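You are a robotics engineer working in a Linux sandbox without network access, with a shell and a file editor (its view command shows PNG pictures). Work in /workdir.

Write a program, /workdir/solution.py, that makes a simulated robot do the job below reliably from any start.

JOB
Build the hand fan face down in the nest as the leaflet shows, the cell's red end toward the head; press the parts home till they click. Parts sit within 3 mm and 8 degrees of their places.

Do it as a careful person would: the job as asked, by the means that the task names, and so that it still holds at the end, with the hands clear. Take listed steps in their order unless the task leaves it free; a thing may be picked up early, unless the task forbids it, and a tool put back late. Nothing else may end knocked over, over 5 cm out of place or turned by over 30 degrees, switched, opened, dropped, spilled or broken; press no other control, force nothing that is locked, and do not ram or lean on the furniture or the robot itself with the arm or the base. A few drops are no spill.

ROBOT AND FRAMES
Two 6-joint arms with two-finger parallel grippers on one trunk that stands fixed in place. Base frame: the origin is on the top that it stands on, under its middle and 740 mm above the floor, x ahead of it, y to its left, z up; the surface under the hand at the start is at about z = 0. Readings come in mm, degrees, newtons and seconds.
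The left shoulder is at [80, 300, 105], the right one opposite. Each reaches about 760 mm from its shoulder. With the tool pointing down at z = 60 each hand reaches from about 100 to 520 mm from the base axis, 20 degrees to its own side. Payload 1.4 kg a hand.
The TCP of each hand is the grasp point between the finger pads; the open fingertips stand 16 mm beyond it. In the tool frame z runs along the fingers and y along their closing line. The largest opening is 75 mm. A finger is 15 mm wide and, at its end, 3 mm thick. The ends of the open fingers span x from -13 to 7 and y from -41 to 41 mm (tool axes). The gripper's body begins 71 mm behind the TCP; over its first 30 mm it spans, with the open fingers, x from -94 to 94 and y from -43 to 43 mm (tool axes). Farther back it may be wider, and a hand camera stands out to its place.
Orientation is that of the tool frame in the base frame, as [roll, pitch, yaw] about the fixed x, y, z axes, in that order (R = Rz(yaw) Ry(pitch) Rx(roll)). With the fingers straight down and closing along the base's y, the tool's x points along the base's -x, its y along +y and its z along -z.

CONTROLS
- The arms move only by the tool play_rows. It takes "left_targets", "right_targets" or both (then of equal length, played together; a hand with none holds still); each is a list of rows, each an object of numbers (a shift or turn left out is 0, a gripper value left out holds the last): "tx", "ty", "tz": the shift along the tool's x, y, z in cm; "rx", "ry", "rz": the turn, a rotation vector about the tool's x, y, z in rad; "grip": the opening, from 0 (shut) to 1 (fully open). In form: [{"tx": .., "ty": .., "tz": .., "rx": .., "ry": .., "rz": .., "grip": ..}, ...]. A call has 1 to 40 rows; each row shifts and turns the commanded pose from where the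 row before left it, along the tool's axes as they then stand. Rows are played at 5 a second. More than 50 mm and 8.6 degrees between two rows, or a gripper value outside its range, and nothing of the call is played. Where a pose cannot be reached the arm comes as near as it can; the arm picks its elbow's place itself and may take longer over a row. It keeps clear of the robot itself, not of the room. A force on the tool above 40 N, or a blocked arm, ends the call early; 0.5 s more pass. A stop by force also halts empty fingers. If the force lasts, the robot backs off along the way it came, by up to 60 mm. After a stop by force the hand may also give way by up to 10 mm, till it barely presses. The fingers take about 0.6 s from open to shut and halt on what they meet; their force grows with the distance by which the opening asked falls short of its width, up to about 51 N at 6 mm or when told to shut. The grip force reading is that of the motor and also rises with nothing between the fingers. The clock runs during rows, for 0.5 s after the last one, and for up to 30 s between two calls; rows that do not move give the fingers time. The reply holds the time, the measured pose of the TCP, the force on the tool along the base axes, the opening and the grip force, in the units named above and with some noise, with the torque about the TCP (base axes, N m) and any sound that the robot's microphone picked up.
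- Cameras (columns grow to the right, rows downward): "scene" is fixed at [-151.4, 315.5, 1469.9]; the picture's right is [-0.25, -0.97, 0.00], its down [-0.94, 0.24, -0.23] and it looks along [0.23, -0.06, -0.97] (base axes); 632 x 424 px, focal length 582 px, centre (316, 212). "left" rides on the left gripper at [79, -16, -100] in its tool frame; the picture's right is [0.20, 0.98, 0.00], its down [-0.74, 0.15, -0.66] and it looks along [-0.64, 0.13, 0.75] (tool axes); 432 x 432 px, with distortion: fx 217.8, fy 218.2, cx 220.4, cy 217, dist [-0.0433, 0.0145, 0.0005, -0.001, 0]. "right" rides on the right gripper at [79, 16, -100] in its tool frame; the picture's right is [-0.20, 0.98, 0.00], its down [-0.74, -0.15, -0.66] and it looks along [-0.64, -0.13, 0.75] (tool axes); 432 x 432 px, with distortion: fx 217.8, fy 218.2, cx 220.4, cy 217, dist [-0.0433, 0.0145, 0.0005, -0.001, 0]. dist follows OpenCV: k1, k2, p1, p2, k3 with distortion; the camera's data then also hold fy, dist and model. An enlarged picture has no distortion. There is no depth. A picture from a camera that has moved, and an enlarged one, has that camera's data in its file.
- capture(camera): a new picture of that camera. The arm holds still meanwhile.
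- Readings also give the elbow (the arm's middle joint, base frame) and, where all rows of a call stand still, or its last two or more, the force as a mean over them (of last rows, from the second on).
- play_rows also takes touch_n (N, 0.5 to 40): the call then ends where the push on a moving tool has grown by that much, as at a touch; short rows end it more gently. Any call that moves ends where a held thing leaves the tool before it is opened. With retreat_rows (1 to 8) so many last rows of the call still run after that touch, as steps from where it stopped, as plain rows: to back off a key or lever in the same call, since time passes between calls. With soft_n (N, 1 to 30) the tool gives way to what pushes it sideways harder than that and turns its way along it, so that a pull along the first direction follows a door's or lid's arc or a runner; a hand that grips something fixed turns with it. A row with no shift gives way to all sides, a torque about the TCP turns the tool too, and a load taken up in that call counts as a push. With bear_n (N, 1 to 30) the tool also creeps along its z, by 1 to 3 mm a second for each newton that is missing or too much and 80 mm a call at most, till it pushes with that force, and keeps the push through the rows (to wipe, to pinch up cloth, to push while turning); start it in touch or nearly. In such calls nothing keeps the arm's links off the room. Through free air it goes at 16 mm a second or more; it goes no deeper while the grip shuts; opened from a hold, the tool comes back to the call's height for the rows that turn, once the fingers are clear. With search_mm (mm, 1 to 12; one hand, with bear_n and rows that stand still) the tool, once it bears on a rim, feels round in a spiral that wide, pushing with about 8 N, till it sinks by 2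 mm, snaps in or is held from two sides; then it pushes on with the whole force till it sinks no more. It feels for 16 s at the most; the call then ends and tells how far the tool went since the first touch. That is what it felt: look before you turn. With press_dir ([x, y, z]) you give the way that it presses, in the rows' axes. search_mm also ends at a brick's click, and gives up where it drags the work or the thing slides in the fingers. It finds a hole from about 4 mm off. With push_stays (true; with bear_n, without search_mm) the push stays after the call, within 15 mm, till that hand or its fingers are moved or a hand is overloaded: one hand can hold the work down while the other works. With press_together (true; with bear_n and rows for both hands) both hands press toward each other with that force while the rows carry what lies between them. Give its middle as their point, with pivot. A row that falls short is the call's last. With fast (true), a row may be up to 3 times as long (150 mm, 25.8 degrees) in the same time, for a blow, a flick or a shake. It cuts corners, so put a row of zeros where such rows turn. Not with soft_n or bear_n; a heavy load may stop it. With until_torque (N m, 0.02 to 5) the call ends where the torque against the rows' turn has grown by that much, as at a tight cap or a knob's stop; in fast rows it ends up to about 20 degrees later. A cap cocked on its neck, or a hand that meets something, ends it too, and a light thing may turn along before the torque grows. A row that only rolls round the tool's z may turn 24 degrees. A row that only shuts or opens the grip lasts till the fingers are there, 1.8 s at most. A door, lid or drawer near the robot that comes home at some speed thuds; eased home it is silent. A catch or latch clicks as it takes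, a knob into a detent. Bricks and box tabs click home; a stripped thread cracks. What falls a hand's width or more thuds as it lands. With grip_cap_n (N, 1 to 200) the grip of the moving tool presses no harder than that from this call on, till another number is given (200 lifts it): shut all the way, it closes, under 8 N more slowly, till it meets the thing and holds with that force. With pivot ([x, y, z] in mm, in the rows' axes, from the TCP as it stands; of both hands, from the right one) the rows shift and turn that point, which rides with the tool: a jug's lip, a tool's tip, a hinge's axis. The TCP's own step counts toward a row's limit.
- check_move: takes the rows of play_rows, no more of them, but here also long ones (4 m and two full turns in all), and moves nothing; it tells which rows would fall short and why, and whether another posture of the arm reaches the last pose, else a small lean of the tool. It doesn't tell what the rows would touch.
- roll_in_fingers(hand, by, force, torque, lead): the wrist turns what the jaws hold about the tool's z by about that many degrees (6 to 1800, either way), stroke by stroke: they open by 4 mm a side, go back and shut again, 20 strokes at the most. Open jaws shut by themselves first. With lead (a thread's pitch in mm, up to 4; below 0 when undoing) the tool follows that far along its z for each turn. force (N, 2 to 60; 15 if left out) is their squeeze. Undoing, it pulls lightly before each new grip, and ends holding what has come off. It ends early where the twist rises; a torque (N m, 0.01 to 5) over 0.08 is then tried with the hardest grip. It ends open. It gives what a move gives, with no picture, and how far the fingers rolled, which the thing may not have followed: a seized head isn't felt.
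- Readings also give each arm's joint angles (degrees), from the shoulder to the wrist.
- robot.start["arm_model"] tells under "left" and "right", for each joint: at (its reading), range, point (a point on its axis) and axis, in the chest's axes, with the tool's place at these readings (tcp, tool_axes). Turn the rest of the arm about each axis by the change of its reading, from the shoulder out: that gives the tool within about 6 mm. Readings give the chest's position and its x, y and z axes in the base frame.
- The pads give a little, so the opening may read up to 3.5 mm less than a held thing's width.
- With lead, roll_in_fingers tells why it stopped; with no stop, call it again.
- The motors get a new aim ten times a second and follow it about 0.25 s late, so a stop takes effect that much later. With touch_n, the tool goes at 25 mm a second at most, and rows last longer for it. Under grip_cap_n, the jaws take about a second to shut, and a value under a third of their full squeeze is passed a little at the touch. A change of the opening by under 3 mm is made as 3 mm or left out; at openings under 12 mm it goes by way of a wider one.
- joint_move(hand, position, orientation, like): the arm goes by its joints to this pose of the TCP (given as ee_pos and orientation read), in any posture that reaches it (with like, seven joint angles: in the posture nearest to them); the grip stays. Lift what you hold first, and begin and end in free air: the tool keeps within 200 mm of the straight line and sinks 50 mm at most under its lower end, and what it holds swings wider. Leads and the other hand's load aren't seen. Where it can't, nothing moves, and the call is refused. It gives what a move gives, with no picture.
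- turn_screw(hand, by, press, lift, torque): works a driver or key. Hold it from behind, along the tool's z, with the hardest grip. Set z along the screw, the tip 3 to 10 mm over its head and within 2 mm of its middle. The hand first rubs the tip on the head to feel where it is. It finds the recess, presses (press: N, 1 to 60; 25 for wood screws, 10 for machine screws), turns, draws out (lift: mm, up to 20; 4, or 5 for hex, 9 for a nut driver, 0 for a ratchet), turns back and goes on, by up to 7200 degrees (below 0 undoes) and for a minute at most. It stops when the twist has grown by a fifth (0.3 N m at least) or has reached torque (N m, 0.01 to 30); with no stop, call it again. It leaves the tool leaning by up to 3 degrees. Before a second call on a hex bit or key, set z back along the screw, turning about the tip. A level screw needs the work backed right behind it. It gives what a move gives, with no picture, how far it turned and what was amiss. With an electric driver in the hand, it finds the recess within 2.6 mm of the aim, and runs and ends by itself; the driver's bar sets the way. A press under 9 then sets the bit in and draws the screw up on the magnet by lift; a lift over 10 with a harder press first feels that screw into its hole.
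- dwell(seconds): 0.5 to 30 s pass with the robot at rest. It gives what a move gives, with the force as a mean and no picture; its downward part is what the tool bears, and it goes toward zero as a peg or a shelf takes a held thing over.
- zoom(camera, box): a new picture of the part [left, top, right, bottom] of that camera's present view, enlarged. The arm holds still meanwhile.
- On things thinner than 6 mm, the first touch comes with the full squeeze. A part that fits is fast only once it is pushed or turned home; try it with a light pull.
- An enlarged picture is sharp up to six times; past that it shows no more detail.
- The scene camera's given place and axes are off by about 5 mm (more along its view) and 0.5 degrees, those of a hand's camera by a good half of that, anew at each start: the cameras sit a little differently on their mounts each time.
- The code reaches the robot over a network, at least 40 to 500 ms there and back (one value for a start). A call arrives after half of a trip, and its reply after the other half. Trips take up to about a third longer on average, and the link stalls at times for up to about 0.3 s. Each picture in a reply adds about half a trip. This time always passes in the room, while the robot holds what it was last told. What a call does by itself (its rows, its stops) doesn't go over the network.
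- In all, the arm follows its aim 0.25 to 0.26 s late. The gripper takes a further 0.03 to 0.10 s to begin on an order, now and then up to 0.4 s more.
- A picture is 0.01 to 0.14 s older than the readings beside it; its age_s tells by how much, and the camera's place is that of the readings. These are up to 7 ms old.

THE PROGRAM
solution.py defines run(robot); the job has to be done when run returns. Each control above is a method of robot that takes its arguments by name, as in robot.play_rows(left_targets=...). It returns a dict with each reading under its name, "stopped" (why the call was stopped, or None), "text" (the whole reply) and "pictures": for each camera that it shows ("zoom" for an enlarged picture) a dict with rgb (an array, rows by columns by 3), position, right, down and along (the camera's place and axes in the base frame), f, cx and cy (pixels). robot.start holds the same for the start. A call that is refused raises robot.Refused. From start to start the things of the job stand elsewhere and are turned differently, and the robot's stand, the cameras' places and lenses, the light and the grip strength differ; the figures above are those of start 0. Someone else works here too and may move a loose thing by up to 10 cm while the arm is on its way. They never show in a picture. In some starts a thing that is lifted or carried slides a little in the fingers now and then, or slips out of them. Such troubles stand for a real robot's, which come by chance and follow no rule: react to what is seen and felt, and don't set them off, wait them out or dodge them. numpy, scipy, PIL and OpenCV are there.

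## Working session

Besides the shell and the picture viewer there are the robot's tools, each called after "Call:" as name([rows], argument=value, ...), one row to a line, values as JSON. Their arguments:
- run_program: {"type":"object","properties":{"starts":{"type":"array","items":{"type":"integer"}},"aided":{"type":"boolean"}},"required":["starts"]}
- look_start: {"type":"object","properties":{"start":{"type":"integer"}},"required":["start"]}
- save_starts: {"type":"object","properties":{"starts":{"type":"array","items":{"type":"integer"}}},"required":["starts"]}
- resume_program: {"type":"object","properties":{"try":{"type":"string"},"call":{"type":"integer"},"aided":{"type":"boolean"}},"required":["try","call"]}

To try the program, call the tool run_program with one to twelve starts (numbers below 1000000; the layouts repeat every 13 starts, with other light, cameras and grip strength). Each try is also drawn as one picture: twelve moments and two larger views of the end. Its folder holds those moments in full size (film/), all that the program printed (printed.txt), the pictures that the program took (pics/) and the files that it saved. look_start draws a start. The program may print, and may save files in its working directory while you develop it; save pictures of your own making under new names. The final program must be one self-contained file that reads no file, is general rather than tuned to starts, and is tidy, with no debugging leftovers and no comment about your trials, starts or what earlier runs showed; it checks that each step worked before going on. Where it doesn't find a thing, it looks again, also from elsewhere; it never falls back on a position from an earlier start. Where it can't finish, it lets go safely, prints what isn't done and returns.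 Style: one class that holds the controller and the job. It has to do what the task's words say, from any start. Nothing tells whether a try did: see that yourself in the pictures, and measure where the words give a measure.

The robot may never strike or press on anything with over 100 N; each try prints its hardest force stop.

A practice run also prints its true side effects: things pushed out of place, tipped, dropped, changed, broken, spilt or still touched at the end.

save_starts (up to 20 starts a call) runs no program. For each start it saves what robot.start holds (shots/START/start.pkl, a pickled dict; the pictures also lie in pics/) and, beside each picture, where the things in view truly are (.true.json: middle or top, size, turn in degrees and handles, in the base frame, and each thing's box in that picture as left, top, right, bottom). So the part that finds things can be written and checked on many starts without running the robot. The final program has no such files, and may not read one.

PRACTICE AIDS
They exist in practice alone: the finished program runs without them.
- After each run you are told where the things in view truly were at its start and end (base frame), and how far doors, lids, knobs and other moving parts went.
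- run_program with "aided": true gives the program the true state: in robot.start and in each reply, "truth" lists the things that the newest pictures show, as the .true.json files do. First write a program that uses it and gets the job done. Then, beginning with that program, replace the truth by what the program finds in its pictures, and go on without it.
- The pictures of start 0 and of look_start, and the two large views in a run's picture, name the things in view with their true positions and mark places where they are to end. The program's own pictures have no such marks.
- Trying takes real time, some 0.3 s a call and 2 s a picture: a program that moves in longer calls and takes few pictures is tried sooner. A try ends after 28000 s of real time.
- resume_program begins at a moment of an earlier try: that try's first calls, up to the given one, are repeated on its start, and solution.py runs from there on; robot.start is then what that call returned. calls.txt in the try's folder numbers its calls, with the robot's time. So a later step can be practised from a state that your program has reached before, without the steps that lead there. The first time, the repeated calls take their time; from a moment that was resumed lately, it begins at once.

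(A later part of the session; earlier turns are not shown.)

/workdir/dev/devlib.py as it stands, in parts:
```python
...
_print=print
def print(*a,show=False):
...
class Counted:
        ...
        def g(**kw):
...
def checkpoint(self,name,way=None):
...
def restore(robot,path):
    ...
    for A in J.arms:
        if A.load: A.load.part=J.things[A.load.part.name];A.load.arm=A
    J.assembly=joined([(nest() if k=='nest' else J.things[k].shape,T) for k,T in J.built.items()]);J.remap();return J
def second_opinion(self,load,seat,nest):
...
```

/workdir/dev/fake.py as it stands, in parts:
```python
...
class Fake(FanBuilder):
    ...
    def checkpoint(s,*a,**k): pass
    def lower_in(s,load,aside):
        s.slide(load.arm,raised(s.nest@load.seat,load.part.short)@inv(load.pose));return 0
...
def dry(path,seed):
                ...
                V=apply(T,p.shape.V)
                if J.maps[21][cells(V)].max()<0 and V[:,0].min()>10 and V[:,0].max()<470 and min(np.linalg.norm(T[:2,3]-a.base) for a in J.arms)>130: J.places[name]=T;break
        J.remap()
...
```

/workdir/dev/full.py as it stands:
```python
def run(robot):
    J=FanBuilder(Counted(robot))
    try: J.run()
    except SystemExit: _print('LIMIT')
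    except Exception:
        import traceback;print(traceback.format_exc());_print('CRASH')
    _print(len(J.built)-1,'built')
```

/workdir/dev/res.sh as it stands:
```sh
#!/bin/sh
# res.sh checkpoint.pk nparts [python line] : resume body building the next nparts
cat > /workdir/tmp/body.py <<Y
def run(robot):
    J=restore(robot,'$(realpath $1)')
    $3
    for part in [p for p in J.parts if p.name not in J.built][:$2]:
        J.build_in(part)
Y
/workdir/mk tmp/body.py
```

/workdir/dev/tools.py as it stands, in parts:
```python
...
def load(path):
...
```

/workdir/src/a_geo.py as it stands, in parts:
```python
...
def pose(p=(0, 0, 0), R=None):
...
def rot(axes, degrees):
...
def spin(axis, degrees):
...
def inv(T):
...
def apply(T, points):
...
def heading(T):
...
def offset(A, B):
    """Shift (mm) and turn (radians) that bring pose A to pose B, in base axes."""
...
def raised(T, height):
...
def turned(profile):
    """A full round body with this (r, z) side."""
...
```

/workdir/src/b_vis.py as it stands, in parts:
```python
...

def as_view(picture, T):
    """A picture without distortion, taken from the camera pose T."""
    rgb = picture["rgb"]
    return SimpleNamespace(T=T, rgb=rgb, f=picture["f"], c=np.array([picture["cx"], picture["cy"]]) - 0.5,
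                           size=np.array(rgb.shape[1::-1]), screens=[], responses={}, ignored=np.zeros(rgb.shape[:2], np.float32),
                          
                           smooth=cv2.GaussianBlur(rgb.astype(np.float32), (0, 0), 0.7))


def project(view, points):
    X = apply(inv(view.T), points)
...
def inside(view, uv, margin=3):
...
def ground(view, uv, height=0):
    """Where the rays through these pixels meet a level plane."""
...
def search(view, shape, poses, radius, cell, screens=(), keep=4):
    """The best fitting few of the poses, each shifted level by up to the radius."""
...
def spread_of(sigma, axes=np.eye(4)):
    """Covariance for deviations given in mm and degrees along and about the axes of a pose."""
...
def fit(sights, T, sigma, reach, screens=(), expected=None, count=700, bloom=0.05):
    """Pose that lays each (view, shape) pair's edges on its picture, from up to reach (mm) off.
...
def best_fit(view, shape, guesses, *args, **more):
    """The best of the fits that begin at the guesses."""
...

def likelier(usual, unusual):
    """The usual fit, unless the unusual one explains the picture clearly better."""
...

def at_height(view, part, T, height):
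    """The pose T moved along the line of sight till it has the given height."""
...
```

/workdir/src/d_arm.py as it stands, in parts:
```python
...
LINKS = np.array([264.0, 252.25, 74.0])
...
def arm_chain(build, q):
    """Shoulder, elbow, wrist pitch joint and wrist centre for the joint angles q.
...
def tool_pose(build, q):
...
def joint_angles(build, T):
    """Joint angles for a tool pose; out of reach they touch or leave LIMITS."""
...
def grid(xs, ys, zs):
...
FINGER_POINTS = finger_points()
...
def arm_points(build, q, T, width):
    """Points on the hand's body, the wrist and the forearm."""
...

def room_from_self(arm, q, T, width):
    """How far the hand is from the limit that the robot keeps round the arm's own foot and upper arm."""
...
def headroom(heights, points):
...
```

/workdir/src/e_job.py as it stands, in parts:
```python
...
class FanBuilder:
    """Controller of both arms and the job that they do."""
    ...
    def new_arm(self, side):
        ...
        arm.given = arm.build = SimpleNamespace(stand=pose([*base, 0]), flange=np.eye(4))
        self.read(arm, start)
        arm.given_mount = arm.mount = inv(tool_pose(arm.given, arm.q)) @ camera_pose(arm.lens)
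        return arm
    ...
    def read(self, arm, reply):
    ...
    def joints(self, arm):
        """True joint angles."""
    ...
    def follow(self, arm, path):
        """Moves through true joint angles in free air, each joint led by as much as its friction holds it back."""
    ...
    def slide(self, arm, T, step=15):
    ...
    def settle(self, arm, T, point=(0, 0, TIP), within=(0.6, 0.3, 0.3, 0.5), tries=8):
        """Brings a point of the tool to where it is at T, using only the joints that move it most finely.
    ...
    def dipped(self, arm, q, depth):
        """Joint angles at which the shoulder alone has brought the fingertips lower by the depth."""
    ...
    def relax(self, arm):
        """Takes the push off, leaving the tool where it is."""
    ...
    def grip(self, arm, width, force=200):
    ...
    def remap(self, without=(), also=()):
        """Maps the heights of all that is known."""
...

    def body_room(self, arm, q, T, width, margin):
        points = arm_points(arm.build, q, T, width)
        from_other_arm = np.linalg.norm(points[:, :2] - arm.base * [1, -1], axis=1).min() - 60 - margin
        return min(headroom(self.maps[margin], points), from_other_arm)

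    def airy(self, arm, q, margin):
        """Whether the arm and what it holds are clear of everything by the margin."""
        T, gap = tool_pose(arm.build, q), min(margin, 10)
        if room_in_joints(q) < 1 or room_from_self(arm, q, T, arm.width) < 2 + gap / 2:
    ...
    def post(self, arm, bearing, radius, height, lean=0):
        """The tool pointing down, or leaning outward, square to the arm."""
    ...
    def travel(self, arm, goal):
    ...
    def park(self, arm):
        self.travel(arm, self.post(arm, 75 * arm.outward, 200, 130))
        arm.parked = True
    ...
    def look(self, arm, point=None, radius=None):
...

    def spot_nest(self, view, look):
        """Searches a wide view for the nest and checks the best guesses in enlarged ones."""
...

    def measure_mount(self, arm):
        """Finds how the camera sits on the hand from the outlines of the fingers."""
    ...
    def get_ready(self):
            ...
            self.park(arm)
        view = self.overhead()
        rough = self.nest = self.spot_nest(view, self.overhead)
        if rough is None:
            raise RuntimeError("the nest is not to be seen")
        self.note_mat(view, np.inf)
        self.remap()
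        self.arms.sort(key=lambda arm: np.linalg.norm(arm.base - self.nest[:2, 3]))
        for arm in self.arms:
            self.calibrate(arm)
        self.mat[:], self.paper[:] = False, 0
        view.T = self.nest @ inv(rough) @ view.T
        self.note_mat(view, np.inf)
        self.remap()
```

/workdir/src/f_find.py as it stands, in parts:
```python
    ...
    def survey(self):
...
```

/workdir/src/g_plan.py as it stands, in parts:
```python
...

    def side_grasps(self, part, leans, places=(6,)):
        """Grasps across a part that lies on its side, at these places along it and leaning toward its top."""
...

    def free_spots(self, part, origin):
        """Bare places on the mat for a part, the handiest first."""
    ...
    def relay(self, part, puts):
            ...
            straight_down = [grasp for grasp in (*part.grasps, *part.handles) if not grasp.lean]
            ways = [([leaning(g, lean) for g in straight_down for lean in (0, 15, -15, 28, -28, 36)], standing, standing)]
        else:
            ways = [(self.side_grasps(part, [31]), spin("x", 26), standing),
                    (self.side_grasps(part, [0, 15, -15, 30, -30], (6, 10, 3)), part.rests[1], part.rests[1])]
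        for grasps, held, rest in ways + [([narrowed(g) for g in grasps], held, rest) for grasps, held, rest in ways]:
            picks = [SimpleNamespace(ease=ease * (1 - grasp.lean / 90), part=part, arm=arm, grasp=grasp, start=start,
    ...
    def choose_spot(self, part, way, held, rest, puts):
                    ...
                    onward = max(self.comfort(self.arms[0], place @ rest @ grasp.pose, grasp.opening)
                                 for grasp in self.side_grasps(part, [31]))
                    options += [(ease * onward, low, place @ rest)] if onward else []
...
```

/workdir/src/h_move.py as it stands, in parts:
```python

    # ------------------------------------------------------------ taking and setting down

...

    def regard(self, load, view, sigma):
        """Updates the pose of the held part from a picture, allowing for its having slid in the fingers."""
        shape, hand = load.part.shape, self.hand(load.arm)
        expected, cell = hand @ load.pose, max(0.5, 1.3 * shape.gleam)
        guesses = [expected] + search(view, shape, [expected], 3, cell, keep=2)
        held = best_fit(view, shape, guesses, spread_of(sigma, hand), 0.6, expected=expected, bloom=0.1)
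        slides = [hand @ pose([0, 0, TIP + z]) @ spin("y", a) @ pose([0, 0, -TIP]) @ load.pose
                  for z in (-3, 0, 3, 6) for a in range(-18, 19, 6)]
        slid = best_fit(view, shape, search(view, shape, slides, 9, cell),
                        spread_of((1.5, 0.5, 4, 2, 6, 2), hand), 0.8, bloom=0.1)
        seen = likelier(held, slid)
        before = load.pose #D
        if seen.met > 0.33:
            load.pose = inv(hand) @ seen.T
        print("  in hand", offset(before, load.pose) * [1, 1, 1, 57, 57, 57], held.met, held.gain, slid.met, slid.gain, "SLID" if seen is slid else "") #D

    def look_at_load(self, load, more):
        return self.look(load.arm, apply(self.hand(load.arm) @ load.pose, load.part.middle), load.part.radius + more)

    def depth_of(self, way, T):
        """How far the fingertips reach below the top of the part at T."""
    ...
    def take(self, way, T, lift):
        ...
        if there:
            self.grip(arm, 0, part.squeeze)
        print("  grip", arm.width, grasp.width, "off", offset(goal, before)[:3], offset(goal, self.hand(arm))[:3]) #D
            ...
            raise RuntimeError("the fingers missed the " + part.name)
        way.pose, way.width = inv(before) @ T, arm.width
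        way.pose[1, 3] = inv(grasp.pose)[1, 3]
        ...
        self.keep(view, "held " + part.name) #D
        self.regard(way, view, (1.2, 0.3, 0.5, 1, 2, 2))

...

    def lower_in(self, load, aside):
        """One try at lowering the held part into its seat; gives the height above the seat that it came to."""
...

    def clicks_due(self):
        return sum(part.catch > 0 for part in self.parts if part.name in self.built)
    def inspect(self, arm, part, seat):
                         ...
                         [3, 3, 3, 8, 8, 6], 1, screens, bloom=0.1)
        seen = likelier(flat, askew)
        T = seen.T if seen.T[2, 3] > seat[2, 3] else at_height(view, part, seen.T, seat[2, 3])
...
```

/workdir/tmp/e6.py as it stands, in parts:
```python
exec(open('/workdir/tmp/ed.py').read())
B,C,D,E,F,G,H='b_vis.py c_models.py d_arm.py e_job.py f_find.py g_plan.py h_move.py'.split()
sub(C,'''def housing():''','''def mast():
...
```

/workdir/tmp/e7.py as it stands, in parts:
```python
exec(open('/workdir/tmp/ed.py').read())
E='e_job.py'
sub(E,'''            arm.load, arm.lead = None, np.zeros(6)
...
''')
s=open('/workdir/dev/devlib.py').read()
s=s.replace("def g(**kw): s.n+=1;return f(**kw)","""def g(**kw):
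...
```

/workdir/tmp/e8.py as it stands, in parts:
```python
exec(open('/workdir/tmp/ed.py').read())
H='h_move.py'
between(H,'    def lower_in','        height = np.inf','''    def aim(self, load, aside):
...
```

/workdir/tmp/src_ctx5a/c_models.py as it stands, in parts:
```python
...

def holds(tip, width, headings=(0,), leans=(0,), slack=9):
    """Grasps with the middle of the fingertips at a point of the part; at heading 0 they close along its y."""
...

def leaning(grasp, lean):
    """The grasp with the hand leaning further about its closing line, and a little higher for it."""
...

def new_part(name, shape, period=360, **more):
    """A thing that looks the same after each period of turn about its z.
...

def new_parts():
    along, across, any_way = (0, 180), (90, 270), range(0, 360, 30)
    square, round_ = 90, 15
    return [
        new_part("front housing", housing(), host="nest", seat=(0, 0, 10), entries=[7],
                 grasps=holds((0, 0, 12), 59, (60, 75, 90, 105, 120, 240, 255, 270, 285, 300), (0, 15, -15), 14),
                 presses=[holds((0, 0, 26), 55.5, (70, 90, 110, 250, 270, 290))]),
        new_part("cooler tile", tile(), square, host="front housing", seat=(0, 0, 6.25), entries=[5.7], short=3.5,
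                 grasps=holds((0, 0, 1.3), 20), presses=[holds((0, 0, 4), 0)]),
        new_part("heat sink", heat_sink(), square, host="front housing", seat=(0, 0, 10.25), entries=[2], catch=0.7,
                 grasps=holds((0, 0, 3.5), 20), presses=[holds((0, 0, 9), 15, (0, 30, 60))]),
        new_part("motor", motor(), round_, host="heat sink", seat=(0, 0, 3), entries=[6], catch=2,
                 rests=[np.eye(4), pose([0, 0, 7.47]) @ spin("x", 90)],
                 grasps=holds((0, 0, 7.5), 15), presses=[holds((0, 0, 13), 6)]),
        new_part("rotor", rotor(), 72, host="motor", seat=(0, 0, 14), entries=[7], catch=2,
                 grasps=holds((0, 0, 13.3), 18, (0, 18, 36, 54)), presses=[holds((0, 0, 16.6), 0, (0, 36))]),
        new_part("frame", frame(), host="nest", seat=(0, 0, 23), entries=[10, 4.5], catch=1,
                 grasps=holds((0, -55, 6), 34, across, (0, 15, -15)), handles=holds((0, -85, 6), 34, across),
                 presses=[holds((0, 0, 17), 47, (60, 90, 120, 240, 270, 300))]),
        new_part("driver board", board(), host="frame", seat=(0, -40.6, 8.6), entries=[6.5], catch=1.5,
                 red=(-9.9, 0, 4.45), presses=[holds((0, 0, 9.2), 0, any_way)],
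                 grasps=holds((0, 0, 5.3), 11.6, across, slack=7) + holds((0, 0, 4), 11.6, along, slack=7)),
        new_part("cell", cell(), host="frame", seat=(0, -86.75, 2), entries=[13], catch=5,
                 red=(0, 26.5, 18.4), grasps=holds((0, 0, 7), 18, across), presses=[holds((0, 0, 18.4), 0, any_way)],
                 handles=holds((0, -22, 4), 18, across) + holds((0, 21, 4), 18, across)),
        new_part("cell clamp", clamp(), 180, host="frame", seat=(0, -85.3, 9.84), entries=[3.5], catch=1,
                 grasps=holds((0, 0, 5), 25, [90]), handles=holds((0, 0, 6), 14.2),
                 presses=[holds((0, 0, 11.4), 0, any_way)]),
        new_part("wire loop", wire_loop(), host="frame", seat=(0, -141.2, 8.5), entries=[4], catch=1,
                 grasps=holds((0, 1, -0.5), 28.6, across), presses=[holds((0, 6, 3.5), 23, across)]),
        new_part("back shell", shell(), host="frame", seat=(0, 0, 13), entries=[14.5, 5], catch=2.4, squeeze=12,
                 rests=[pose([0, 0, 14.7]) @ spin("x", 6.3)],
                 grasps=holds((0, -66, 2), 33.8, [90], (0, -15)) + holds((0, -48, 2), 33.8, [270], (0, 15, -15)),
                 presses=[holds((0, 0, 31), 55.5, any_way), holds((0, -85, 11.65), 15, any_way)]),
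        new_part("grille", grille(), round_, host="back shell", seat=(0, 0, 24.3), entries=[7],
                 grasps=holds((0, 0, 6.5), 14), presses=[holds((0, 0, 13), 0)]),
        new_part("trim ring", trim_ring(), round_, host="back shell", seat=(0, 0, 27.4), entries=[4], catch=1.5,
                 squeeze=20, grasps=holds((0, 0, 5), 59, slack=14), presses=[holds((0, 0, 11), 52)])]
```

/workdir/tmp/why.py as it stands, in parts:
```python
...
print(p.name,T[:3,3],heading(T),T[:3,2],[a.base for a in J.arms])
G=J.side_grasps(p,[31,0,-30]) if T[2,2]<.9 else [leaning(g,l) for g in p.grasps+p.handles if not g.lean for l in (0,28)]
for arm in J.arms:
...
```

View /workdir/tmp/m.png

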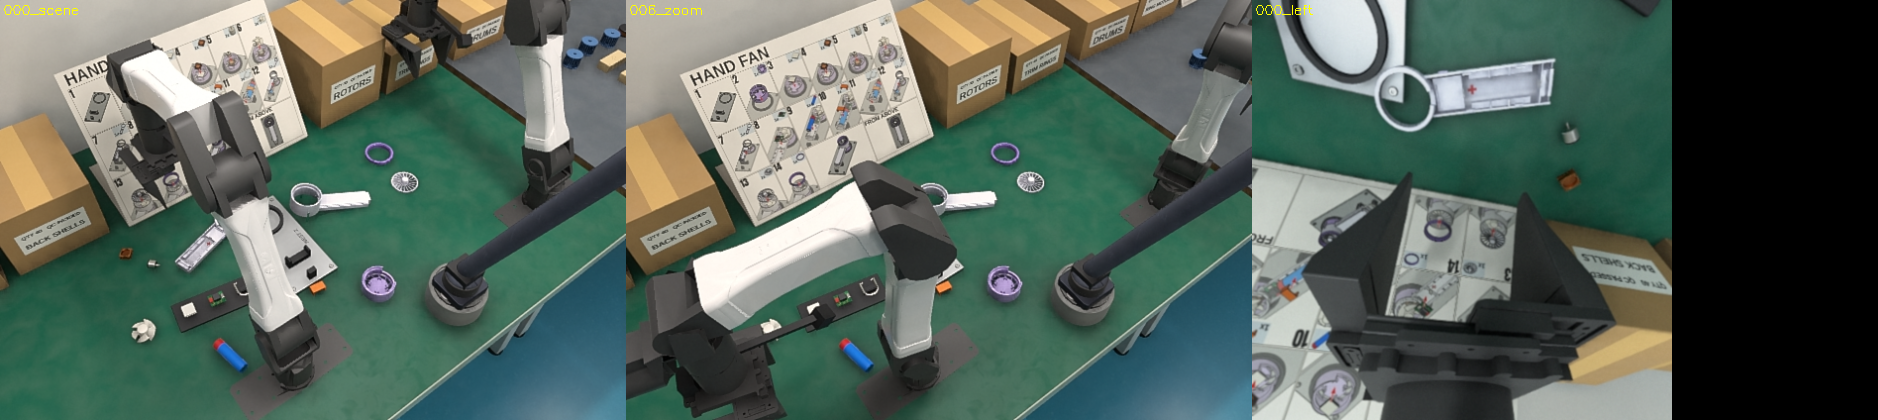

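```bash
cd /workdir; cp -r src tmp/src_036; cat > tmp/e1.py <<'E'
exec(open('/workdir/tmp/ed.py').read())
# --- vision
between('b_vis.py','def as_view(picture, T):','def project(','''def as_view(picture, T):
    """A picture without distortion, taken from the camera pose T."""
    rgb = picture["rgb"]
    return SimpleNamespace(T=T, rgb=rgb, f=picture["f"], c=np.array([picture["cx"], picture["cy"]]) - 0.5,
                           size=np.array(rgb.shape[1::-1]), smooth=cv2.GaussianBlur(np.float32(rgb), (0, 0), 0.7),
                           screens=[], responses={}, ignored=np.zeros(rgb.shape[:2], np.float32))


''')
between('b_vis.py','def likelier(','def at_height(','''def likelier(usual, unusual, margin):
    """The usual fit, unless the unusual one explains the picture clearly better."""
    better = unusual.met > max(0.4, usual.met + margin) and unusual.gain > 1.2 * max(usual.gain, 0) + 3
    return unusual if better else usual


''')
# --- parts
between('c_models.py','def holds(','def leaning(','''def holds(tip, width, headings=(0,), leans=(0,), slack=9, squeeze=200, rest=np.eye(4)):
    """Grasps with the middle of the fingertips at a point of the part as it rests; at heading 0 they close along y."""
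    return [SimpleNamespace(pose=inv(rest) @ pose(tip) @ spin("z", a) @ DOWN @ spin("y", lean) @ pose([0, 0, -TIP]),
                            width=width, opening=min(width + slack, 74), lean=abs(lean), squeeze=squeeze)
            for a in headings for lean in leans]


''')
between('c_models.py','def new_part(name','def new_parts(','''def new_part(name, shape, period=360, catch=0, **more):
    """A thing that looks the same after each period of turn about its z.

    host, seat: the nest or the earlier part that takes it, and its place there. twist: how far it may sit turned.
    entries: heights above the seat at which it meets its guides. catch: height at which it waits to be clicked home.
    short: height at which the fingers have to let go. release: height under which they may.
    grasps: holds to fit it with. handles: more holds to move it with. presses: where fingertips push it home.
    rests: how it can lie. raisers, shifters: holds to stand it up from its side, and to move it as it lies.
    tint: a colour test and points that pass it. near, fell: where it was lost, and the pose that it fell from."""
    low, high = shape.V.min(0), shape.V.max(0)
    usual = dict(catch=catch, release=max(catch, 1.5) + 1, short=0, twist=7, handles=[], rests=[np.eye(4)], tint=None,
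                 near=None, fell=None)
    return SimpleNamespace(name=name, shape=shape, period=period, turns=[spin("z", a) for a in range(0, 360, period)],
                           middle=(low + high) / 2, radius=np.linalg.norm(shape.V - (low + high) / 2, axis=1).max(),
                           **{**usual, **more})


''')
between('c_models.py','def new_parts(',None,'''def new_parts():
    along, across, any_way = (0, 180), (90, 270), range(0, 360, 30)
    square, round_ = 90, 15
    side, slants = pose([0, 0, 7.6]) @ spin("x", 90), (0, 15, -15, 28, -28, 35, -35)
    return [
        new_part("front housing", housing(), host="nest", seat=(0, 0, 8.8), entries=[7.7], twist=1.2,
                 grasps=holds((0, 0, 12), 59, (60, 75, 90, 105, 120, 240, 255, 270, 285, 300), (0, 15, -15), 14),
                 handles=holds((0, 0, 5), 59, (0, 30, 150, 180, 210, 330), slack=14),
                 presses=[holds((0, 0, 26), 55.5, (70, 90, 110, 250, 270, 290))]),
        new_part("cooler tile", tile(), square, host="front housing", seat=(0, 0, 6.25), entries=[5.7], short=3.5,
                 release=7.3, tint=(pale, *grid([-3, 3], [-3, 3], [3.85])),
                 grasps=holds((0, 0, 1.3), 20), presses=[holds((0, 0, 4), 0)]),
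        new_part("heat sink", heat_sink(), square, host="front housing", seat=(0, 0, 10.25), entries=[2], catch=0.7,
                 grasps=holds((0, 0, 3.5), 20), presses=[holds((0, 0, 9), 15, (0, 30, 60))]),
        new_part("motor", motor(), round_, host="heat sink", seat=(0, 0, 3), entries=[6], catch=2,
                 grasps=holds((0, 0, 7.5), 15), presses=[holds((0, 0, 13), 6)], rests=[np.eye(4), side],
                 raisers=holds((0, -6, 5.6), 15, [90], [-31], rest=side)
                 + holds((0, -6, 5.6), 15, [270], [31], rest=side),
                 shifters=[hold for y in (-6, -10, -3) for hold in holds((0, y, 5.6), 15, across, slants, rest=side)]
                 + holds((0, -10.5, 4.5), 21, along, slants, squeeze=20, rest=side)),
        new_part("rotor", rotor(), 72, host="motor", seat=(0, 0, 14), entries=[6.3], catch=2,
                 grasps=holds((0, 0, 13.3), 18, (0, 18, 36, 54)), presses=[holds((0, 0, 16.6), 0, (0, 36))]),
        new_part("frame", frame(), host="nest", seat=(0, 0, 23), entries=[10, 4.5], catch=1,
                 grasps=holds((0, -55, 6), 34, across, (0, 15, -15)),
                 handles=holds((0, -85, 6), 34, across) + holds((0, -30, 6), 34, across),
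                 presses=[holds((0, 0, 17), 47, (60, 90, 120, 240, 270, 300))]),
        new_part("driver board", board(), host="frame", seat=(0, -40.8, 8.6), entries=[6.5, 3], catch=0.6, release=1.6,
                 tint=(red, *grid([-10.3], [-2, 0, 2], [4.45])), presses=[holds((0, 0, 9.2), 0, any_way)],
                 grasps=holds((0, 0, 5.3), 11.6, across, slack=7) + holds((0, 0, 4), 11.6, along, slack=7)),
        new_part("cell", cell(), host="frame", seat=(0, -86.7, 2), entries=[13, 10.3], catch=5,
                 tint=(red, *grid([-4, 0, 4], [26.5], [18])),
                 grasps=holds((0, 0, 7), 18, across), presses=[holds((0, 0, 18.4), 0, any_way)],
                 handles=holds((0, -22, 4), 18, across) + holds((0, 21, 4), 18, across) + holds((0, 0, 5), 65, along)),
        new_part("cell clamp", clamp(), 180, host="frame", seat=(0, -85.3, 9.84), entries=[3.5], catch=1,
                 grasps=holds((0, 0, 5), 25, [90]), handles=holds((0, 0, 6), 14.2),
                 presses=[holds((0, 0, 11.4), 0, any_way)]),
        new_part("wire loop", wire_loop(), host="frame", seat=(0, -141.2, 8.5), entries=[4], catch=1,
                 grasps=holds((0, 1, -0.5), 28.6, across, (0, 15, -15)) + holds((0, 1, 0.3), 28.6, across),
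                 presses=[holds((0, 6, 3.5), 23, across)]),
        new_part("back shell", shell(), host="frame", seat=(0, 0, 13), entries=[14.5, 5], catch=2.4,
                 rests=[pose([0, 0, 14.7]) @ spin("x", 6.3)],
                 grasps=holds((0, -66, 2), 33.8, [90], (0, -15), squeeze=12)
                 + holds((0, -48, 2), 33.8, [270], (0, 15, -15), squeeze=12),
                 handles=holds((0, -85, 2), 33.8, across, squeeze=12),
                 presses=[holds((0, 0, 31), 55.5, any_way), holds((0, -85, 11.65), 15, any_way)]),
        new_part("grille", grille(), round_, host="back shell", seat=(0, 0, 24.3), entries=[7],
                 grasps=holds((0, 0, 6.5), 14), presses=[holds((0, 0, 13), 0)]),
        new_part("trim ring", trim_ring(), round_, host="back shell", seat=(0, 0, 27.4), entries=[4], catch=1.5,
                 grasps=holds((0, 0, 5), 59, slack=14, squeeze=20), presses=[holds((0, 0, 11), 52)])]
''')
# --- arm
between('d_arm.py','def room_from_self(','# ------','''def room_from_arm(arm, q, points):
    """How far points are from the limit that the robot keeps round an arm's foot and upper arm."""
    foot = np.linalg.norm((np.abs(points - [*arm.base, 0]) - [8.5, 84, 46.5]).clip(0), axis=1) - 26
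    shoulder, elbow = arm_chain(arm.build, q)[:2]
    share = ((points - shoulder) @ (elbow - shoulder) / LINKS[0] ** 2).clip(0, 1)
    return np.minimum(foot, np.linalg.norm(points - shoulder - share[:, None] * (elbow - shoulder), axis=1) - 47)


def room_from_self(arm, q, T, width):
    """How far the hand and its camera are from that limit of their own arm."""
    finger = FINGER_POINTS[::4] + [0, width / 2, 0]
    body = grid([-94, -64, -35, -6], [-44, 0, 44], [-60, -95])
    points = apply(T, np.vstack([finger, finger * [1, -1, 1], body, [77.5, -16 * arm.outward, -115]]))
    room = room_from_arm(arm, q, points)
    return min(room[:-1].min(), room[-1] - 17)


''')
between('e_job.py','    def body_room(','    def airy(','''    def body_room(self, arm, q, T, width, margin):
        """Room above the mapped things and beside the other arm, which is parked."""
        points = arm_points(arm.build, q, T, width)
        other = next(other for other in self.arms if other is not arm)
        beside = room_from_arm(other, other.rest, np.vstack([points, apply(T, [0, 0, TIP])])).min()
        return min(headroom(self.maps[margin], points), beside - margin / 2)

''')
sub('e_job.py','''        self.read(arm, start)
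''','''        arm.rest = joint_angles(arm.given, self.post(arm, 75 * arm.outward, 200, 130))
        self.read(arm, start)
''')
sub('e_job.py','self.travel(arm, self.post(arm, 75 * arm.outward, 200, 130))','self.travel(arm, tool_pose(arm.build, arm.rest))')
between('e_job.py','    def spot_nest(','    def measure_mount(','''    def spot_nest(self, view, look, step):
        """Searches a wide view for the nest, round points a step apart, and checks the best guesses enlarged."""
        guesses = []
        for point in grid(range(120, 400, step), range(-400, 401, step), [0]):
            if inside(view, project(view, point)):
                poses = [pose(point) @ spin("z", a) @ pose([0, 60, 0]) for a in range(0, 360, 6)]
                guesses += [fit([(view, self.assembly)], T, [9, 9, 9, 2, 2, 5], 5, count=400)
                            for T in search(view, self.assembly, poses, 0.58 * step, 3, keep=2)]
        for guess in sorted(guesses, key=lambda g: -g.gain)[:3]:
            near = look(apply(guess.T, [0, -60, 10]), 140)
            seen = fit([(near, self.assembly)], guess.T, [9, 9, 12, 2, 2, 5], 5)
            print("nest guess", seen.T[:3, 3], heading(seen.T), seen.met) #D
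            if seen.met > 0.45:
                return pose(ground(near, project(near, seen.T[:3, 3])), rot("z", heading(seen.T)))
        return None

    def seek_nest(self):
        """Looks for the nest with the hands' cameras."""
        for bearing in (-30, 0, -60):
            for arm in self.arms:
                self.grip(arm, 0)
                self.travel(arm, self.post(arm, bearing * arm.outward, 250, 200, 15))
                T = self.spot_nest(self.look(arm), lambda point, radius: self.look(arm, point, radius), 65)
                if T is not None:
                    return T
        raise RuntimeError("the nest is not to be seen")

''')
between('e_job.py','        view = self.overhead()\n',None,'''        view = self.overhead()
        rough = self.spot_nest(view, self.overhead, 200)
        self.note_mat(view, np.inf)
        self.nest = self.seek_nest() if rough is None else rough
        self.remap()
        self.arms.sort(key=lambda arm: np.linalg.norm(arm.base - self.nest[:2, 3]))
        for arm in self.arms:
            self.calibrate(arm)
        self.mat[:], self.paper[:] = False, 0
        if rough is not None:
            view.T = self.nest @ inv(rough) @ view.T
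            self.note_mat(view, np.inf)
        self.remap()
''')
# --- plan
between('g_plan.py','    def side_grasps(','    def free_spots(','')
sub('g_plan.py','''            ways = [([leaning(g, lean) for g in straight_down for lean in (0, 15, -15, 28, -28, 36)], standing, standing)]
        else:
            ways = [(self.side_grasps(part, [31]), spin("x", 26), standing),
                    (self.side_grasps(part, [0, 15, -15, 30, -30], (6, 10, 3)), part.rests[1], part.rests[1])]
''','''            leaned = [leaning(grasp, lean) for grasp in straight_down for lean in (0, 15, -15, 28, -28, 36)]
            ways = [(leaned, standing, standing)]
        else:
            ways = [(part.raisers, spin("x", 26), standing), (part.shifters, part.rests[1], part.rests[1])]
''')
sub('g_plan.py','for grasp in self.side_grasps(part, [31]))','for grasp in part.raisers)')
# --- move
between('h_move.py','    def regard(','    def look_at_load(','''    def regard(self, load, view, sigma):
        """Updates the pose of the held part from a picture, allowing for its having slid between the pads."""
        shape, hand = load.part.shape, self.hand(load.arm)
        expected, cell = hand @ load.pose, max(0.5, 1.3 * shape.gleam)
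        mirroring = [(gripper(load.arm.width, 1 + 2 * shape.gleam), hand)] * (shape.gleam > 0)
        guesses = [expected] + search(view, shape, [expected], 2 * sigma[0] + 0.5, cell, mirroring, keep=2)
        seen = held = best_fit(view, shape, guesses, spread_of(sigma, hand), 0.6, mirroring, expected, bloom=0.1)
        slid = held #D
        if held.met < 0.65:
            slides = [hand @ pose([0, 0, TIP - 3 + z]) @ spin("y", a) @ pose([0, 0, 3 - TIP]) @ load.pose
                      for z in np.arange(-3, 8, 1.5) for a in range(-42, 43, 6)]
            slid = best_fit(view, shape, search(view, shape, slides, 0.6, cell, mirroring),
                            spread_of((0.6, 0.2, 1, 1, 4, 1.5), hand), 0.8, mirroring, bloom=0.1)
            seen = likelier(held, slid, 0.15)
        before = load.pose #D
        if seen.met > 0.33:
            load.pose = inv(hand) @ seen.T
        print("  in hand", offset(before, load.pose) * [1, 1, 1, 57, 57, 57], held.met, held.gain, slid.met, slid.gain, "SLID" if seen is not held else "") #D

''')
sub('h_move.py','self.grip(arm, 0, part.squeeze)','self.grip(arm, 0, grasp.squeeze)')
sub('h_move.py','way.pose, way.width = inv(before) @ T, arm.width','way.pose, way.width = pose([0, 0, -0.4]) @ inv(before) @ T, arm.width')
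sub('h_move.py','(1.2, 0.3, 0.5, 1, 2, 2)','(1.5, 0.3, 0.5, 1, 2, 2)')
sub('h_move.py','seen = likelier(flat, askew)','seen = likelier(flat, askew, 0.11)')
between('h_move.py','    def lower_in(','    def clicks_due(','''    def lower_in(self, load, entries, aside):
        """One try at lowering the held part into its seat; gives the height above the seat that it came to.

        It passes each entry by the shoulder alone, since every joint that starts to move adds a sideways error."""
        arm, part = load.arm, load.part

        def above(height):
            return raised(seat, height) @ inv(load.pose)

        def before(entry):
            return tool_pose(arm.build, self.dipped(arm, joint_angles(arm.build, above(entry - 0.5)), -2.5))

        def gap():
            return (inv(seat) @ self.hand(arm) @ load.pose)[2, 3]

        def dip(height):
            self.follow(arm, [self.dipped(arm, self.joints(arm), gap() - height)])
        where = lambda: (inv(seat) @ self.hand(arm) @ load.pose)[:3, 3] #D

        seat, end = self.aim(load, aside), max(part.short, part.catch - 0.5)
        for entry in entries:
            if gap() > entry + 6:
                self.slide(arm, before(entry), 5)
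                seat = self.aim(load, aside)
            self.settle(arm, before(entry), load.pose[:3, 3], tries=8 if entry == entries[0] else 5)
            first = where() #D
            dip(max(entry - 2.5, end))
            print("  start", first, "dipped", where()) #D
        height = np.inf
        while end + 2 < gap() < height - 0.7:
            height = gap()
            self.settle(arm, above(max(end + 1, height - 3.5)), load.pose[:3, 3], tries=2)
            print("  slid", where()) #D
        if not part.short and gap() < end + 4:
            dip(end - 2)
        print("  lowered", where(), arm.force) #D
        self.second_opinion(load, seat, seat) #D
        height = gap()
        self.relax(arm)
        return height

    def insert(self, load):
        """Brings the held part into its seat, as deep as it goes lightly; tells whether it went in."""
        arm, part, entries = load.arm, load.part, load.part.entries
        self.travel(arm, raised(self.nest @ load.seat, entries[0] + 9) @ inv(load.pose))
        self.checkpoint("over " + part.name) #D
        for n, aside in enumerate([(0, 0), (0, 0), (1.1, 0), (-1.1, 0), (0, 0.8), (0, -0.8)]):
            height = self.lower_in(load, entries, aside)
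            if height < part.release + 0.2 * n or self.clicks > self.clicks_due():
                self.let_go(arm, load.grasp.width + 6, self.depth_of(load, np.eye(4)) + 10)
                return True
            self.slide(arm, raised(self.hand(arm), part.entries[0] + 9 - height), 5)
            if np.abs(np.subtract(entries, height)).min() > 1.2 and height < entries[0]:
                entries = sorted([*part.entries, height], reverse=True)
        return False

''')
E
python3 tmp/e1.py && ./mk dev/full.py
```

```text
built
```

```bash
cd /workdir; sed -i 's/def lower_in(s,load,aside)/def lower_in(s,load,entries,aside)/; s/J.maps\[21\]\[cells(V)\].max()<0/J.maps[12][cells(V)].max()<0/; s/for a in J.arms)>130/for a in J.arms)>90/' dev/fake.py
python3 - <<'E'
s=open('/workdir/dev/devlib.py').read()
s=s.replace("        if A.load: A.load.part=J.things","        A.rest=joint_angles(A.given,J.post(A,75*A.outward,200,130))\n        if A.load: A.load.part=J.things")
open('/workdir/dev/devlib.py','w').write(s)
s=open('/workdir/tmp/why.py').read()
s=s.replace("J.side_grasps(p,[31,0,-30])","p.raisers+p.shifters[:14]+p.shifters[-14:]")
open('/workdir/tmp/why.py','w').write(s)
E
cat > tmp/body.py <<'E'
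def run(robot):
    J=FanBuilder(Counted(robot));J.get_ready();J.checkpoint('ready');J.survey();J.checkpoint('surveyed');_print(J.missing())
E
./mk tmp/body.py
(timeout 280 python3 dev/fake.py runs/036_start24/cp_0201_trouble.pk 0 > tmp/f1.txt 2>&1 &  timeout 280 python3 dev/fake.py runs/036_start14/cp_0227_trouble.pk 0 > tmp/f2.txt 2>&1; wait); cat tmp/f1.txt tmp/f2.txt
```

```text
built
036_start24 0 cpu 12 housing:? | tile:? | sink:? | motor:Rr detour12:4/2s detour12:3/0s Rl detour12:3/0s Dl | rotor:Dl | frame:Dl | board:Dl | cell:Dl | clamp:Rr Dl detour12:4/2s | loop:Dl | shell:Dl | grille:Dl | ring:Dl
036_start14 0 cpu 25 housing:? | tile:? | sink:? | motor:Rl detour12:4/5s detour12:4/0s Rr detour12:3/0s detour12:3/0s Dr | rotor:Rl Dr detour12:3/2s | frame:Rl detour12:3/2s Dr detour12:5/2s detour12:3/0s | board:Dr | cell:Dr detour12:3/0s detour12:5/0s | clamp:Rr Dr | loop:Dr | shell:Dr | grille:Dr | ring:Dr detour12:3/0s detour12:3/0s
```

Call:
run_program(starts=[21])

```text
start 21: the program ran to its end; ended at 144 s after 111 calls; force stops 0; side effects: none; picture: runs/037_start21/film.png
truly, at the start (base frame, mm): front housing middle [97.0, 91.0, 13.0], turned -4.0 degrees; ceramic cooler tile middle [245.0, 384.0, 16.0], turned -100.0 degrees; round grille middle [255.0, -115.0, 6.0], turned 69.0 degrees; copper heat sink middle [421.0, 420.0, 5.0], turned -37.0 degrees; small motor middle [368.0, 389.0, 8.0], turned -45.0 degrees; small rotor middle [259.0, 463.0, 8.0], turned -82.0 degrees; bare frame middle [357.0, 277.0, 9.0], turned -161.0 degrees; driver board middle [237.0, 335.0, 19.0], turned -100.0 degrees; banded cell middle [137.0, 369.0, 9.0], turned -79.0 degrees; cell clamp middle [155.0, 180.0, 6.0], turned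 83.0 degrees; wire loop middle [227.0, 286.0, 16.0], turned -100.0 degrees; open back shell middle [296.0, 45.0, 17.0], turned -25.0 degrees; trim ring middle [345.0, -123.0, 5.0], turned -17.0 degrees; parts pallet middle [237.0, 335.0, 8.0], turned -100.0 degrees; hand fan leaflet middle [573.0, 178.0, 133.0], turned -90.0 degrees; carton of trim rings middle [599.0, -345.0, 55.0], turned -88.0 degrees
truly, at the end (base frame, mm): front housing middle [97.0, 91.0, 13.0], turned -4.0 degrees; ceramic cooler tile middle [245.0, 384.0, 16.0], turned -100.0 degrees; round grille middle [255.0, -115.0, 6.0], turned 69.0 degrees; copper heat sink middle [421.0, 420.0, 5.0], turned -37.0 degrees; small motor middle [368.0, 389.0, 8.0], turned -45.0 degrees; small rotor middle [259.0, 463.0, 8.0], turned -82.0 degrees; bare frame middle [357.0, 277.0, 9.0], turned -161.0 degrees; driver board middle [237.0, 335.0, 19.0], turned -100.0 degrees; banded cell middle [137.0, 369.0, 9.0], turned -79.0 degrees; wire loop middle [227.0, 286.0, 16.0], turned -100.0 degrees; open back shell middle [296.0, 45.0, 17.0], turned -25.0 degrees; trim ring middle [345.0, -123.0, 5.0], turned -17.0 degrees; parts pallet middle [237.0, 335.0, 8.0], turned -100.0 degrees; hand fan leaflet middle [573.0, 178.0, 133.0], turned -90.0 degrees
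[]
```

```bash
cd /workdir; grep -E 'nest guess|errors|checkpoint' runs/037_start21/log.txt; ls runs/037_start21/*.pk; dev/res.sh runs/037_start21/cp_*_surveyed.pk 5; (nohup python3 dev/fake.py runs/036_start{13,14,15,16,17,18,19,20,22,23,24}/cp_*_surveyed.pk 1 2 3 > tmp/f1.txt 2>&1 &)
```

```text
nest guess [ 100.26 -389.18   -2.37] 29.9 0.18
nest guess [ 109.05 -377.16    2.76] 12.03 0.19
nest guess [ 473.16 -504.82    0.25] -89.38 0.21
nest guess [339.88 181.82  -0.03] -89.94 0.73
left errors [-0.02  0.33 -0.1  -0.15  1.63  0.18] flange [-0.82  0.68 -2.44] stand [ 59.9  300.1   -4.58] sights 8
right errors [-0.42  0.42 -0.43  1.73  0.14 -1.26] flange [-0.58  0.15 -1.73] stand [  60.17 -301.19   -1.98] sights 16
== checkpoint 57 ready t 105 cpu 19
== checkpoint 111 surveyed t 192 cpu 36
runs/037_start21/cp_0057_ready.pk
runs/037_start21/cp_0111_surveyed.pk
built
```

Call:
resume_program(try="037_start21", call=111)

```text
start 21: the program ran to its end; ended at 437 s after 239 calls; force stops 0; side effects: none; picture: runs/038_start21/film.png
truly, at the start (base frame, mm): front housing middle [97.0, 91.0, 13.0], turned -4.0 degrees; ceramic cooler tile middle [245.0, 384.0, 16.0], turned -100.0 degrees; round grille middle [255.0, -115.0, 6.0], turned 69.0 degrees; copper heat sink middle [421.0, 420.0, 5.0], turned -37.0 degrees; small motor middle [368.0, 389.0, 8.0], turned -45.0 degrees; small rotor middle [259.0, 463.0, 8.0], turned -82.0 degrees; bare frame middle [357.0, 277.0, 9.0], turned -161.0 degrees; driver board middle [237.0, 335.0, 19.0], turned -100.0 degrees; banded cell middle [137.0, 369.0, 9.0], turned -79.0 degrees; cell clamp middle [155.0, 180.0, 6.0], turned 83.0 degrees; wire loop middle [227.0, 286.0, 16.0], turned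 -100.0 degrees; open back shell middle [296.0, 45.0, 17.0], turned -25.0 degrees; trim ring middle [345.0, -123.0, 5.0], turned -17.0 degrees; parts pallet middle [237.0, 335.0, 8.0], turned -100.0 degrees; hand fan leaflet middle [573.0, 178.0, 133.0], turned -90.0 degrees; carton of trim rings middle [599.0, -345.0, 55.0], turned -88.0 degrees
truly, at the end (base frame, mm): front housing middle [332.0, 175.0, 23.0], turned -90.0 degrees; ceramic cooler tile middle [332.0, 175.0, 18.0], turned -90.0 degrees; round grille middle [255.0, -115.0, 6.0], turned 69.0 degrees; copper heat sink middle [332.0, 175.0, 24.0], turned -90.0 degrees; small motor middle [332.0, 175.0, 34.0], turned -22.0 degrees; small rotor middle [332.0, 175.0, 46.0], turned -152.0 degrees; bare frame middle [357.0, 277.0, 9.0], turned -161.0 degrees; driver board middle [237.0, 335.0, 19.0], turned -100.0 degrees; banded cell middle [137.0, 369.0, 9.0], turned -79.0 degrees; cell clamp middle [155.0, 180.0, 6.0], turned 83.0 degrees; wire loop middle [227.0, 286.0, 16.0], turned -100.0 degrees; open back shell middle [296.0, 45.0, 17.0], turned -25.0 degrees; trim ring middle [345.0, -123.0, 5.0], turned -17.0 degrees; parts pallet middle [237.0, 335.0, 8.0], turned -100.0 degrees; hand fan leaflet middle [573.0, 178.0, 133.0], turned -90.0 degrees; carton of rotors middle [593.0, -155.0, 85.0], turned -89.0 degrees
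```

```bash
cd /workdir; grep -v -E 'settle|nest|work' runs/038_start21/log.txt | cut -c1-170 | head -70; cat tmp/f1.txt | sed -E 's/detour12:[0-9]+\/[0-9]+s ?//g' | grep -oE '^036_start[0-9]+ [0-9]|[a-z]+:[^|]*FAIL[^|]*' | head -40
```

```text
plan front housing left direct 0.19 15
  sight [ 0.63 -1.21 -0.82 -0.01  0.12  0.12] 0.54 r 212.58 free z -0.85
  grip 57.7 59 off [ 0.27 -0.57  0.12] [ 0.88 -0.08 -0.16]
  in hand [ 0.58 -0.17  0.19 -0.01  0.04 -0.13] 0.5 401.87 0.48 371.79 
== checkpoint 124 over front housing t 146 cpu 2
  in hand [-0.04 -0.02 -0.01 -0.03 -0.02 -0.02] 0.48 366.98 0.48 360.03 
  in hand [ 0.01 -0.01  0.01 -0.02  0.02  0.02] 0.47 358.7 0.45 329.6 
  start [ 0.7   1.03 10.83] dipped [0.06 0.18 7.45]
  slid [-0.25  0.47  4.17]
  slid [-0.12  0.23  1.28]
  lowered [ 0.15 -0.    0.88] [-0.6 -0.5  2.1]
  visual gap [-1.09  0.1   0.3 ] encoder [-0.89 -0.58  0.5 ] yaw -0.2 0.46
  placed [-0.36 -0.18 -0.37  0.18 -0.29 -0.16] 0.52 360.94 0.5 334.26 
== checkpoint 148 built front housing t 184 cpu 5
plan cooler tile left direct 0.95 0
  sight [ 1.06  0.93 -0.56  0.62  0.05  0.24] 0.82 r 202.57 free z -0.53
  grip 18.5 20 off [ 0.82  0.36 -0.2 ] [ 1.29 -0.15  0.71]
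  in hand [-0.95  0.01  0.05 -0.22 -0.76  0.22] 0.65 28.59 0.65 28.59 
== checkpoint 164 over cooler tile t 206 cpu 5
  in hand [ 0.02 -0.01  0.03 -0.01 -0.12 -0.09] 0.73 34.13 0.73 34.13 
  in hand [-0.02  0.   -0.   -0.04 -0.1   0.09] 0.69 31.48 0.69 31.48 
  start [ 1.23 -0.05  7.9 ] dipped [ 0.71 -0.04  6.09]
  slid [ 0.56 -0.19  5.78]
  lowered [ 0.56 -0.19  5.78] [-1.6  0.4  3.4]
  visual gap [0.86 0.62 5.74] encoder [ 0.22 -0.31  5.68] yaw 0.5 0.64
  placed [ 0.16 -0.17 -0.12  1.35 -0.82  0.38] 0.69 41.74 0.7 40.75 
== checkpoint 185 built cooler tile t 235 cpu 8
plan heat sink left relay 0.37 36
  sight [ 2.09  3.53  0.58  0.14 -0.13 -6.59] 0.65 r 380.92 free z 1.02
  grip 18.9 20 off [-0.35 -0.21  0.01] [ 1.41  0.65 -0.18]
  in hand [ 1.61 -0.05  0.14  1.13 -0.32  0.59] 0.64 170.87 0.48 101.1 
  in hand [-0.01  0.   -0.    0.06  0.08  0.02] 0.63 168.69 0.63 168.35 
plan heat sink left direct 0.97 0
  sight [5.07 0.91 1.46 0.44 0.04 0.25] 0.47 r 262.57 free z 2.63
  grip 18.9 20 off [0.4  0.06 0.27] [-0.17 -0.32 -0.86]
  in hand [-0.48  0.17 -0.23  0.14 -0.6   0.28] 0.42 63.05 0.33 37.21 
== checkpoint 218 over heat sink t 280 cpu 11
  in hand [-0.02  0.   -0.02 -0.01 -0.11 -0.04] 0.49 91.93 0.49 92.94 
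  in hand [-0.01  0.   -0.01 -0.02 -0.14  0.04] 0.49 90.59 0.49 94.83 
  start [ 0.33 -0.29  3.52] dipped [ 0.53 -0.09  3.12]
  slid [0.11 0.08 0.91]
  lowered [0.09 0.08 0.81] [-0.6  0.3  2.2]
  visual gap [0.29 0.45 0.49] encoder [-0.18  0.06  0.52] yaw -0.0 0.48
  placed [-0.09  0.37  0.99  0.09 -0.53  0.02] 0.57 168.95 0.56 168.07 
  #245  heard: snap
  push 19 [ 1.05 -0.72 -1.83] [-0.3  0.  19.1]
== checkpoint 247 built heat sink t 318 cpu 14
plan motor left relay 0.63 31
  sight [ 2.47  1.58  0.61  0.4  -0.4  -0.01] 0.64 r 330.14 free z 0.76
  grip 13.6 15 off [ 0.21 -0.35 -0.78] [ 0.31 -0.45 -0.78]
  in hand [-0.48  0.09 -0.04 -0.06 -0.83 -0.41] 0.57 25.08 0.62 28.87 
  in hand [0.01 0.02 0.01 0.03 0.24 0.14] 0.61 28.58 0.67 32.5 
plan motor left direct 0.99 0
  sight [ 1.86  0.5   0.26  0.23 -0.1  -3.79] 0.64 r 319.57 free z 0.69
  grip 13.6 15 off [ 0.01 -0.5   0.28] [-0.97 -0.78  0.47]
  in hand [-0.48  0.24 -0.22 -0.58 -0.07  0.19] 0.6 31.07 0.63 33.23 
== checkpoint 283 over motor t 362 cpu 17
  in hand [ 0.05 -0.    0.03 -0.13  0.19  0.  ] 0.62 32.29 0.62 32.23 
  in hand [ 0.02  0.02  0.01 -0.07  0.13  0.  ] 0.59 29.83 0.6 30.47 
  start [0.59 0.14 8.13] dipped [1.01 0.38 5.64]
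  slid [0.86 0.91 1.92]
  lowered [1.01 0.22 0.21] [-0.4  0.2  4.9]
  visual gap [ 0.4   0.25 -0.17] encoder [ 0.14 -0.15 -0.28] yaw -0.4 0.56
  placed [-0.1   0.16  0.3   0.19  0.67 -0.13] 0.59 28.7 0.57 42.09 
  #302  heard: snap
  push 9 [ 1.87 -0.81  0.88] [ 1.2 -0.5 15. ]
== checkpoint 304 built motor t 393 cpu 21
plan rotor left direct 0.99 0
  sight [1.17 1.53 0.58 0.16 0.03 0.02] 0.62 r 256.77 free z 0.84
  grip 16.4 18 off [0.81 0.1  0.2 ] [0.12 0.3  0.38]
036_start13 1
036_start13 2
036_start13 3
clamp:<<no grasp reaches the cell clamp>> <<no grasp reaches the cell clamp>> <<no grasp reaches the cell clamp>> <<no grasp reaches the cell clamp>> FAIL at [417. 198.] r371 
036_start14 1
036_start14 2
036_start14 3
036_start15 1
036_start15 2
036_start15 3
036_start16 1
036_start16 2
shell:<<no grasp reaches the back shell>> <<no grasp reaches the back shell>> <<no grasp reaches the back shell>> <<no grasp reaches the back shell>> FAIL at [ 352. -404.] r310 
036_start16 3
036_start17 1
036_start17 2
036_start17 3
036_start18 1
036_start18 2
036_start18 3
036_start19 1
036_start19 2
036_start19 3
036_start20 1
036_start20 2
036_start20 3
036_start22 1
036_start22 2
036_start22 3
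036_start23 1
036_start23 2
036_start23 3
036_start24 1
036_start24 2
036_start24 3
```

```bash
cd /workdir
./mk dev/full.py
```

```text
built
```

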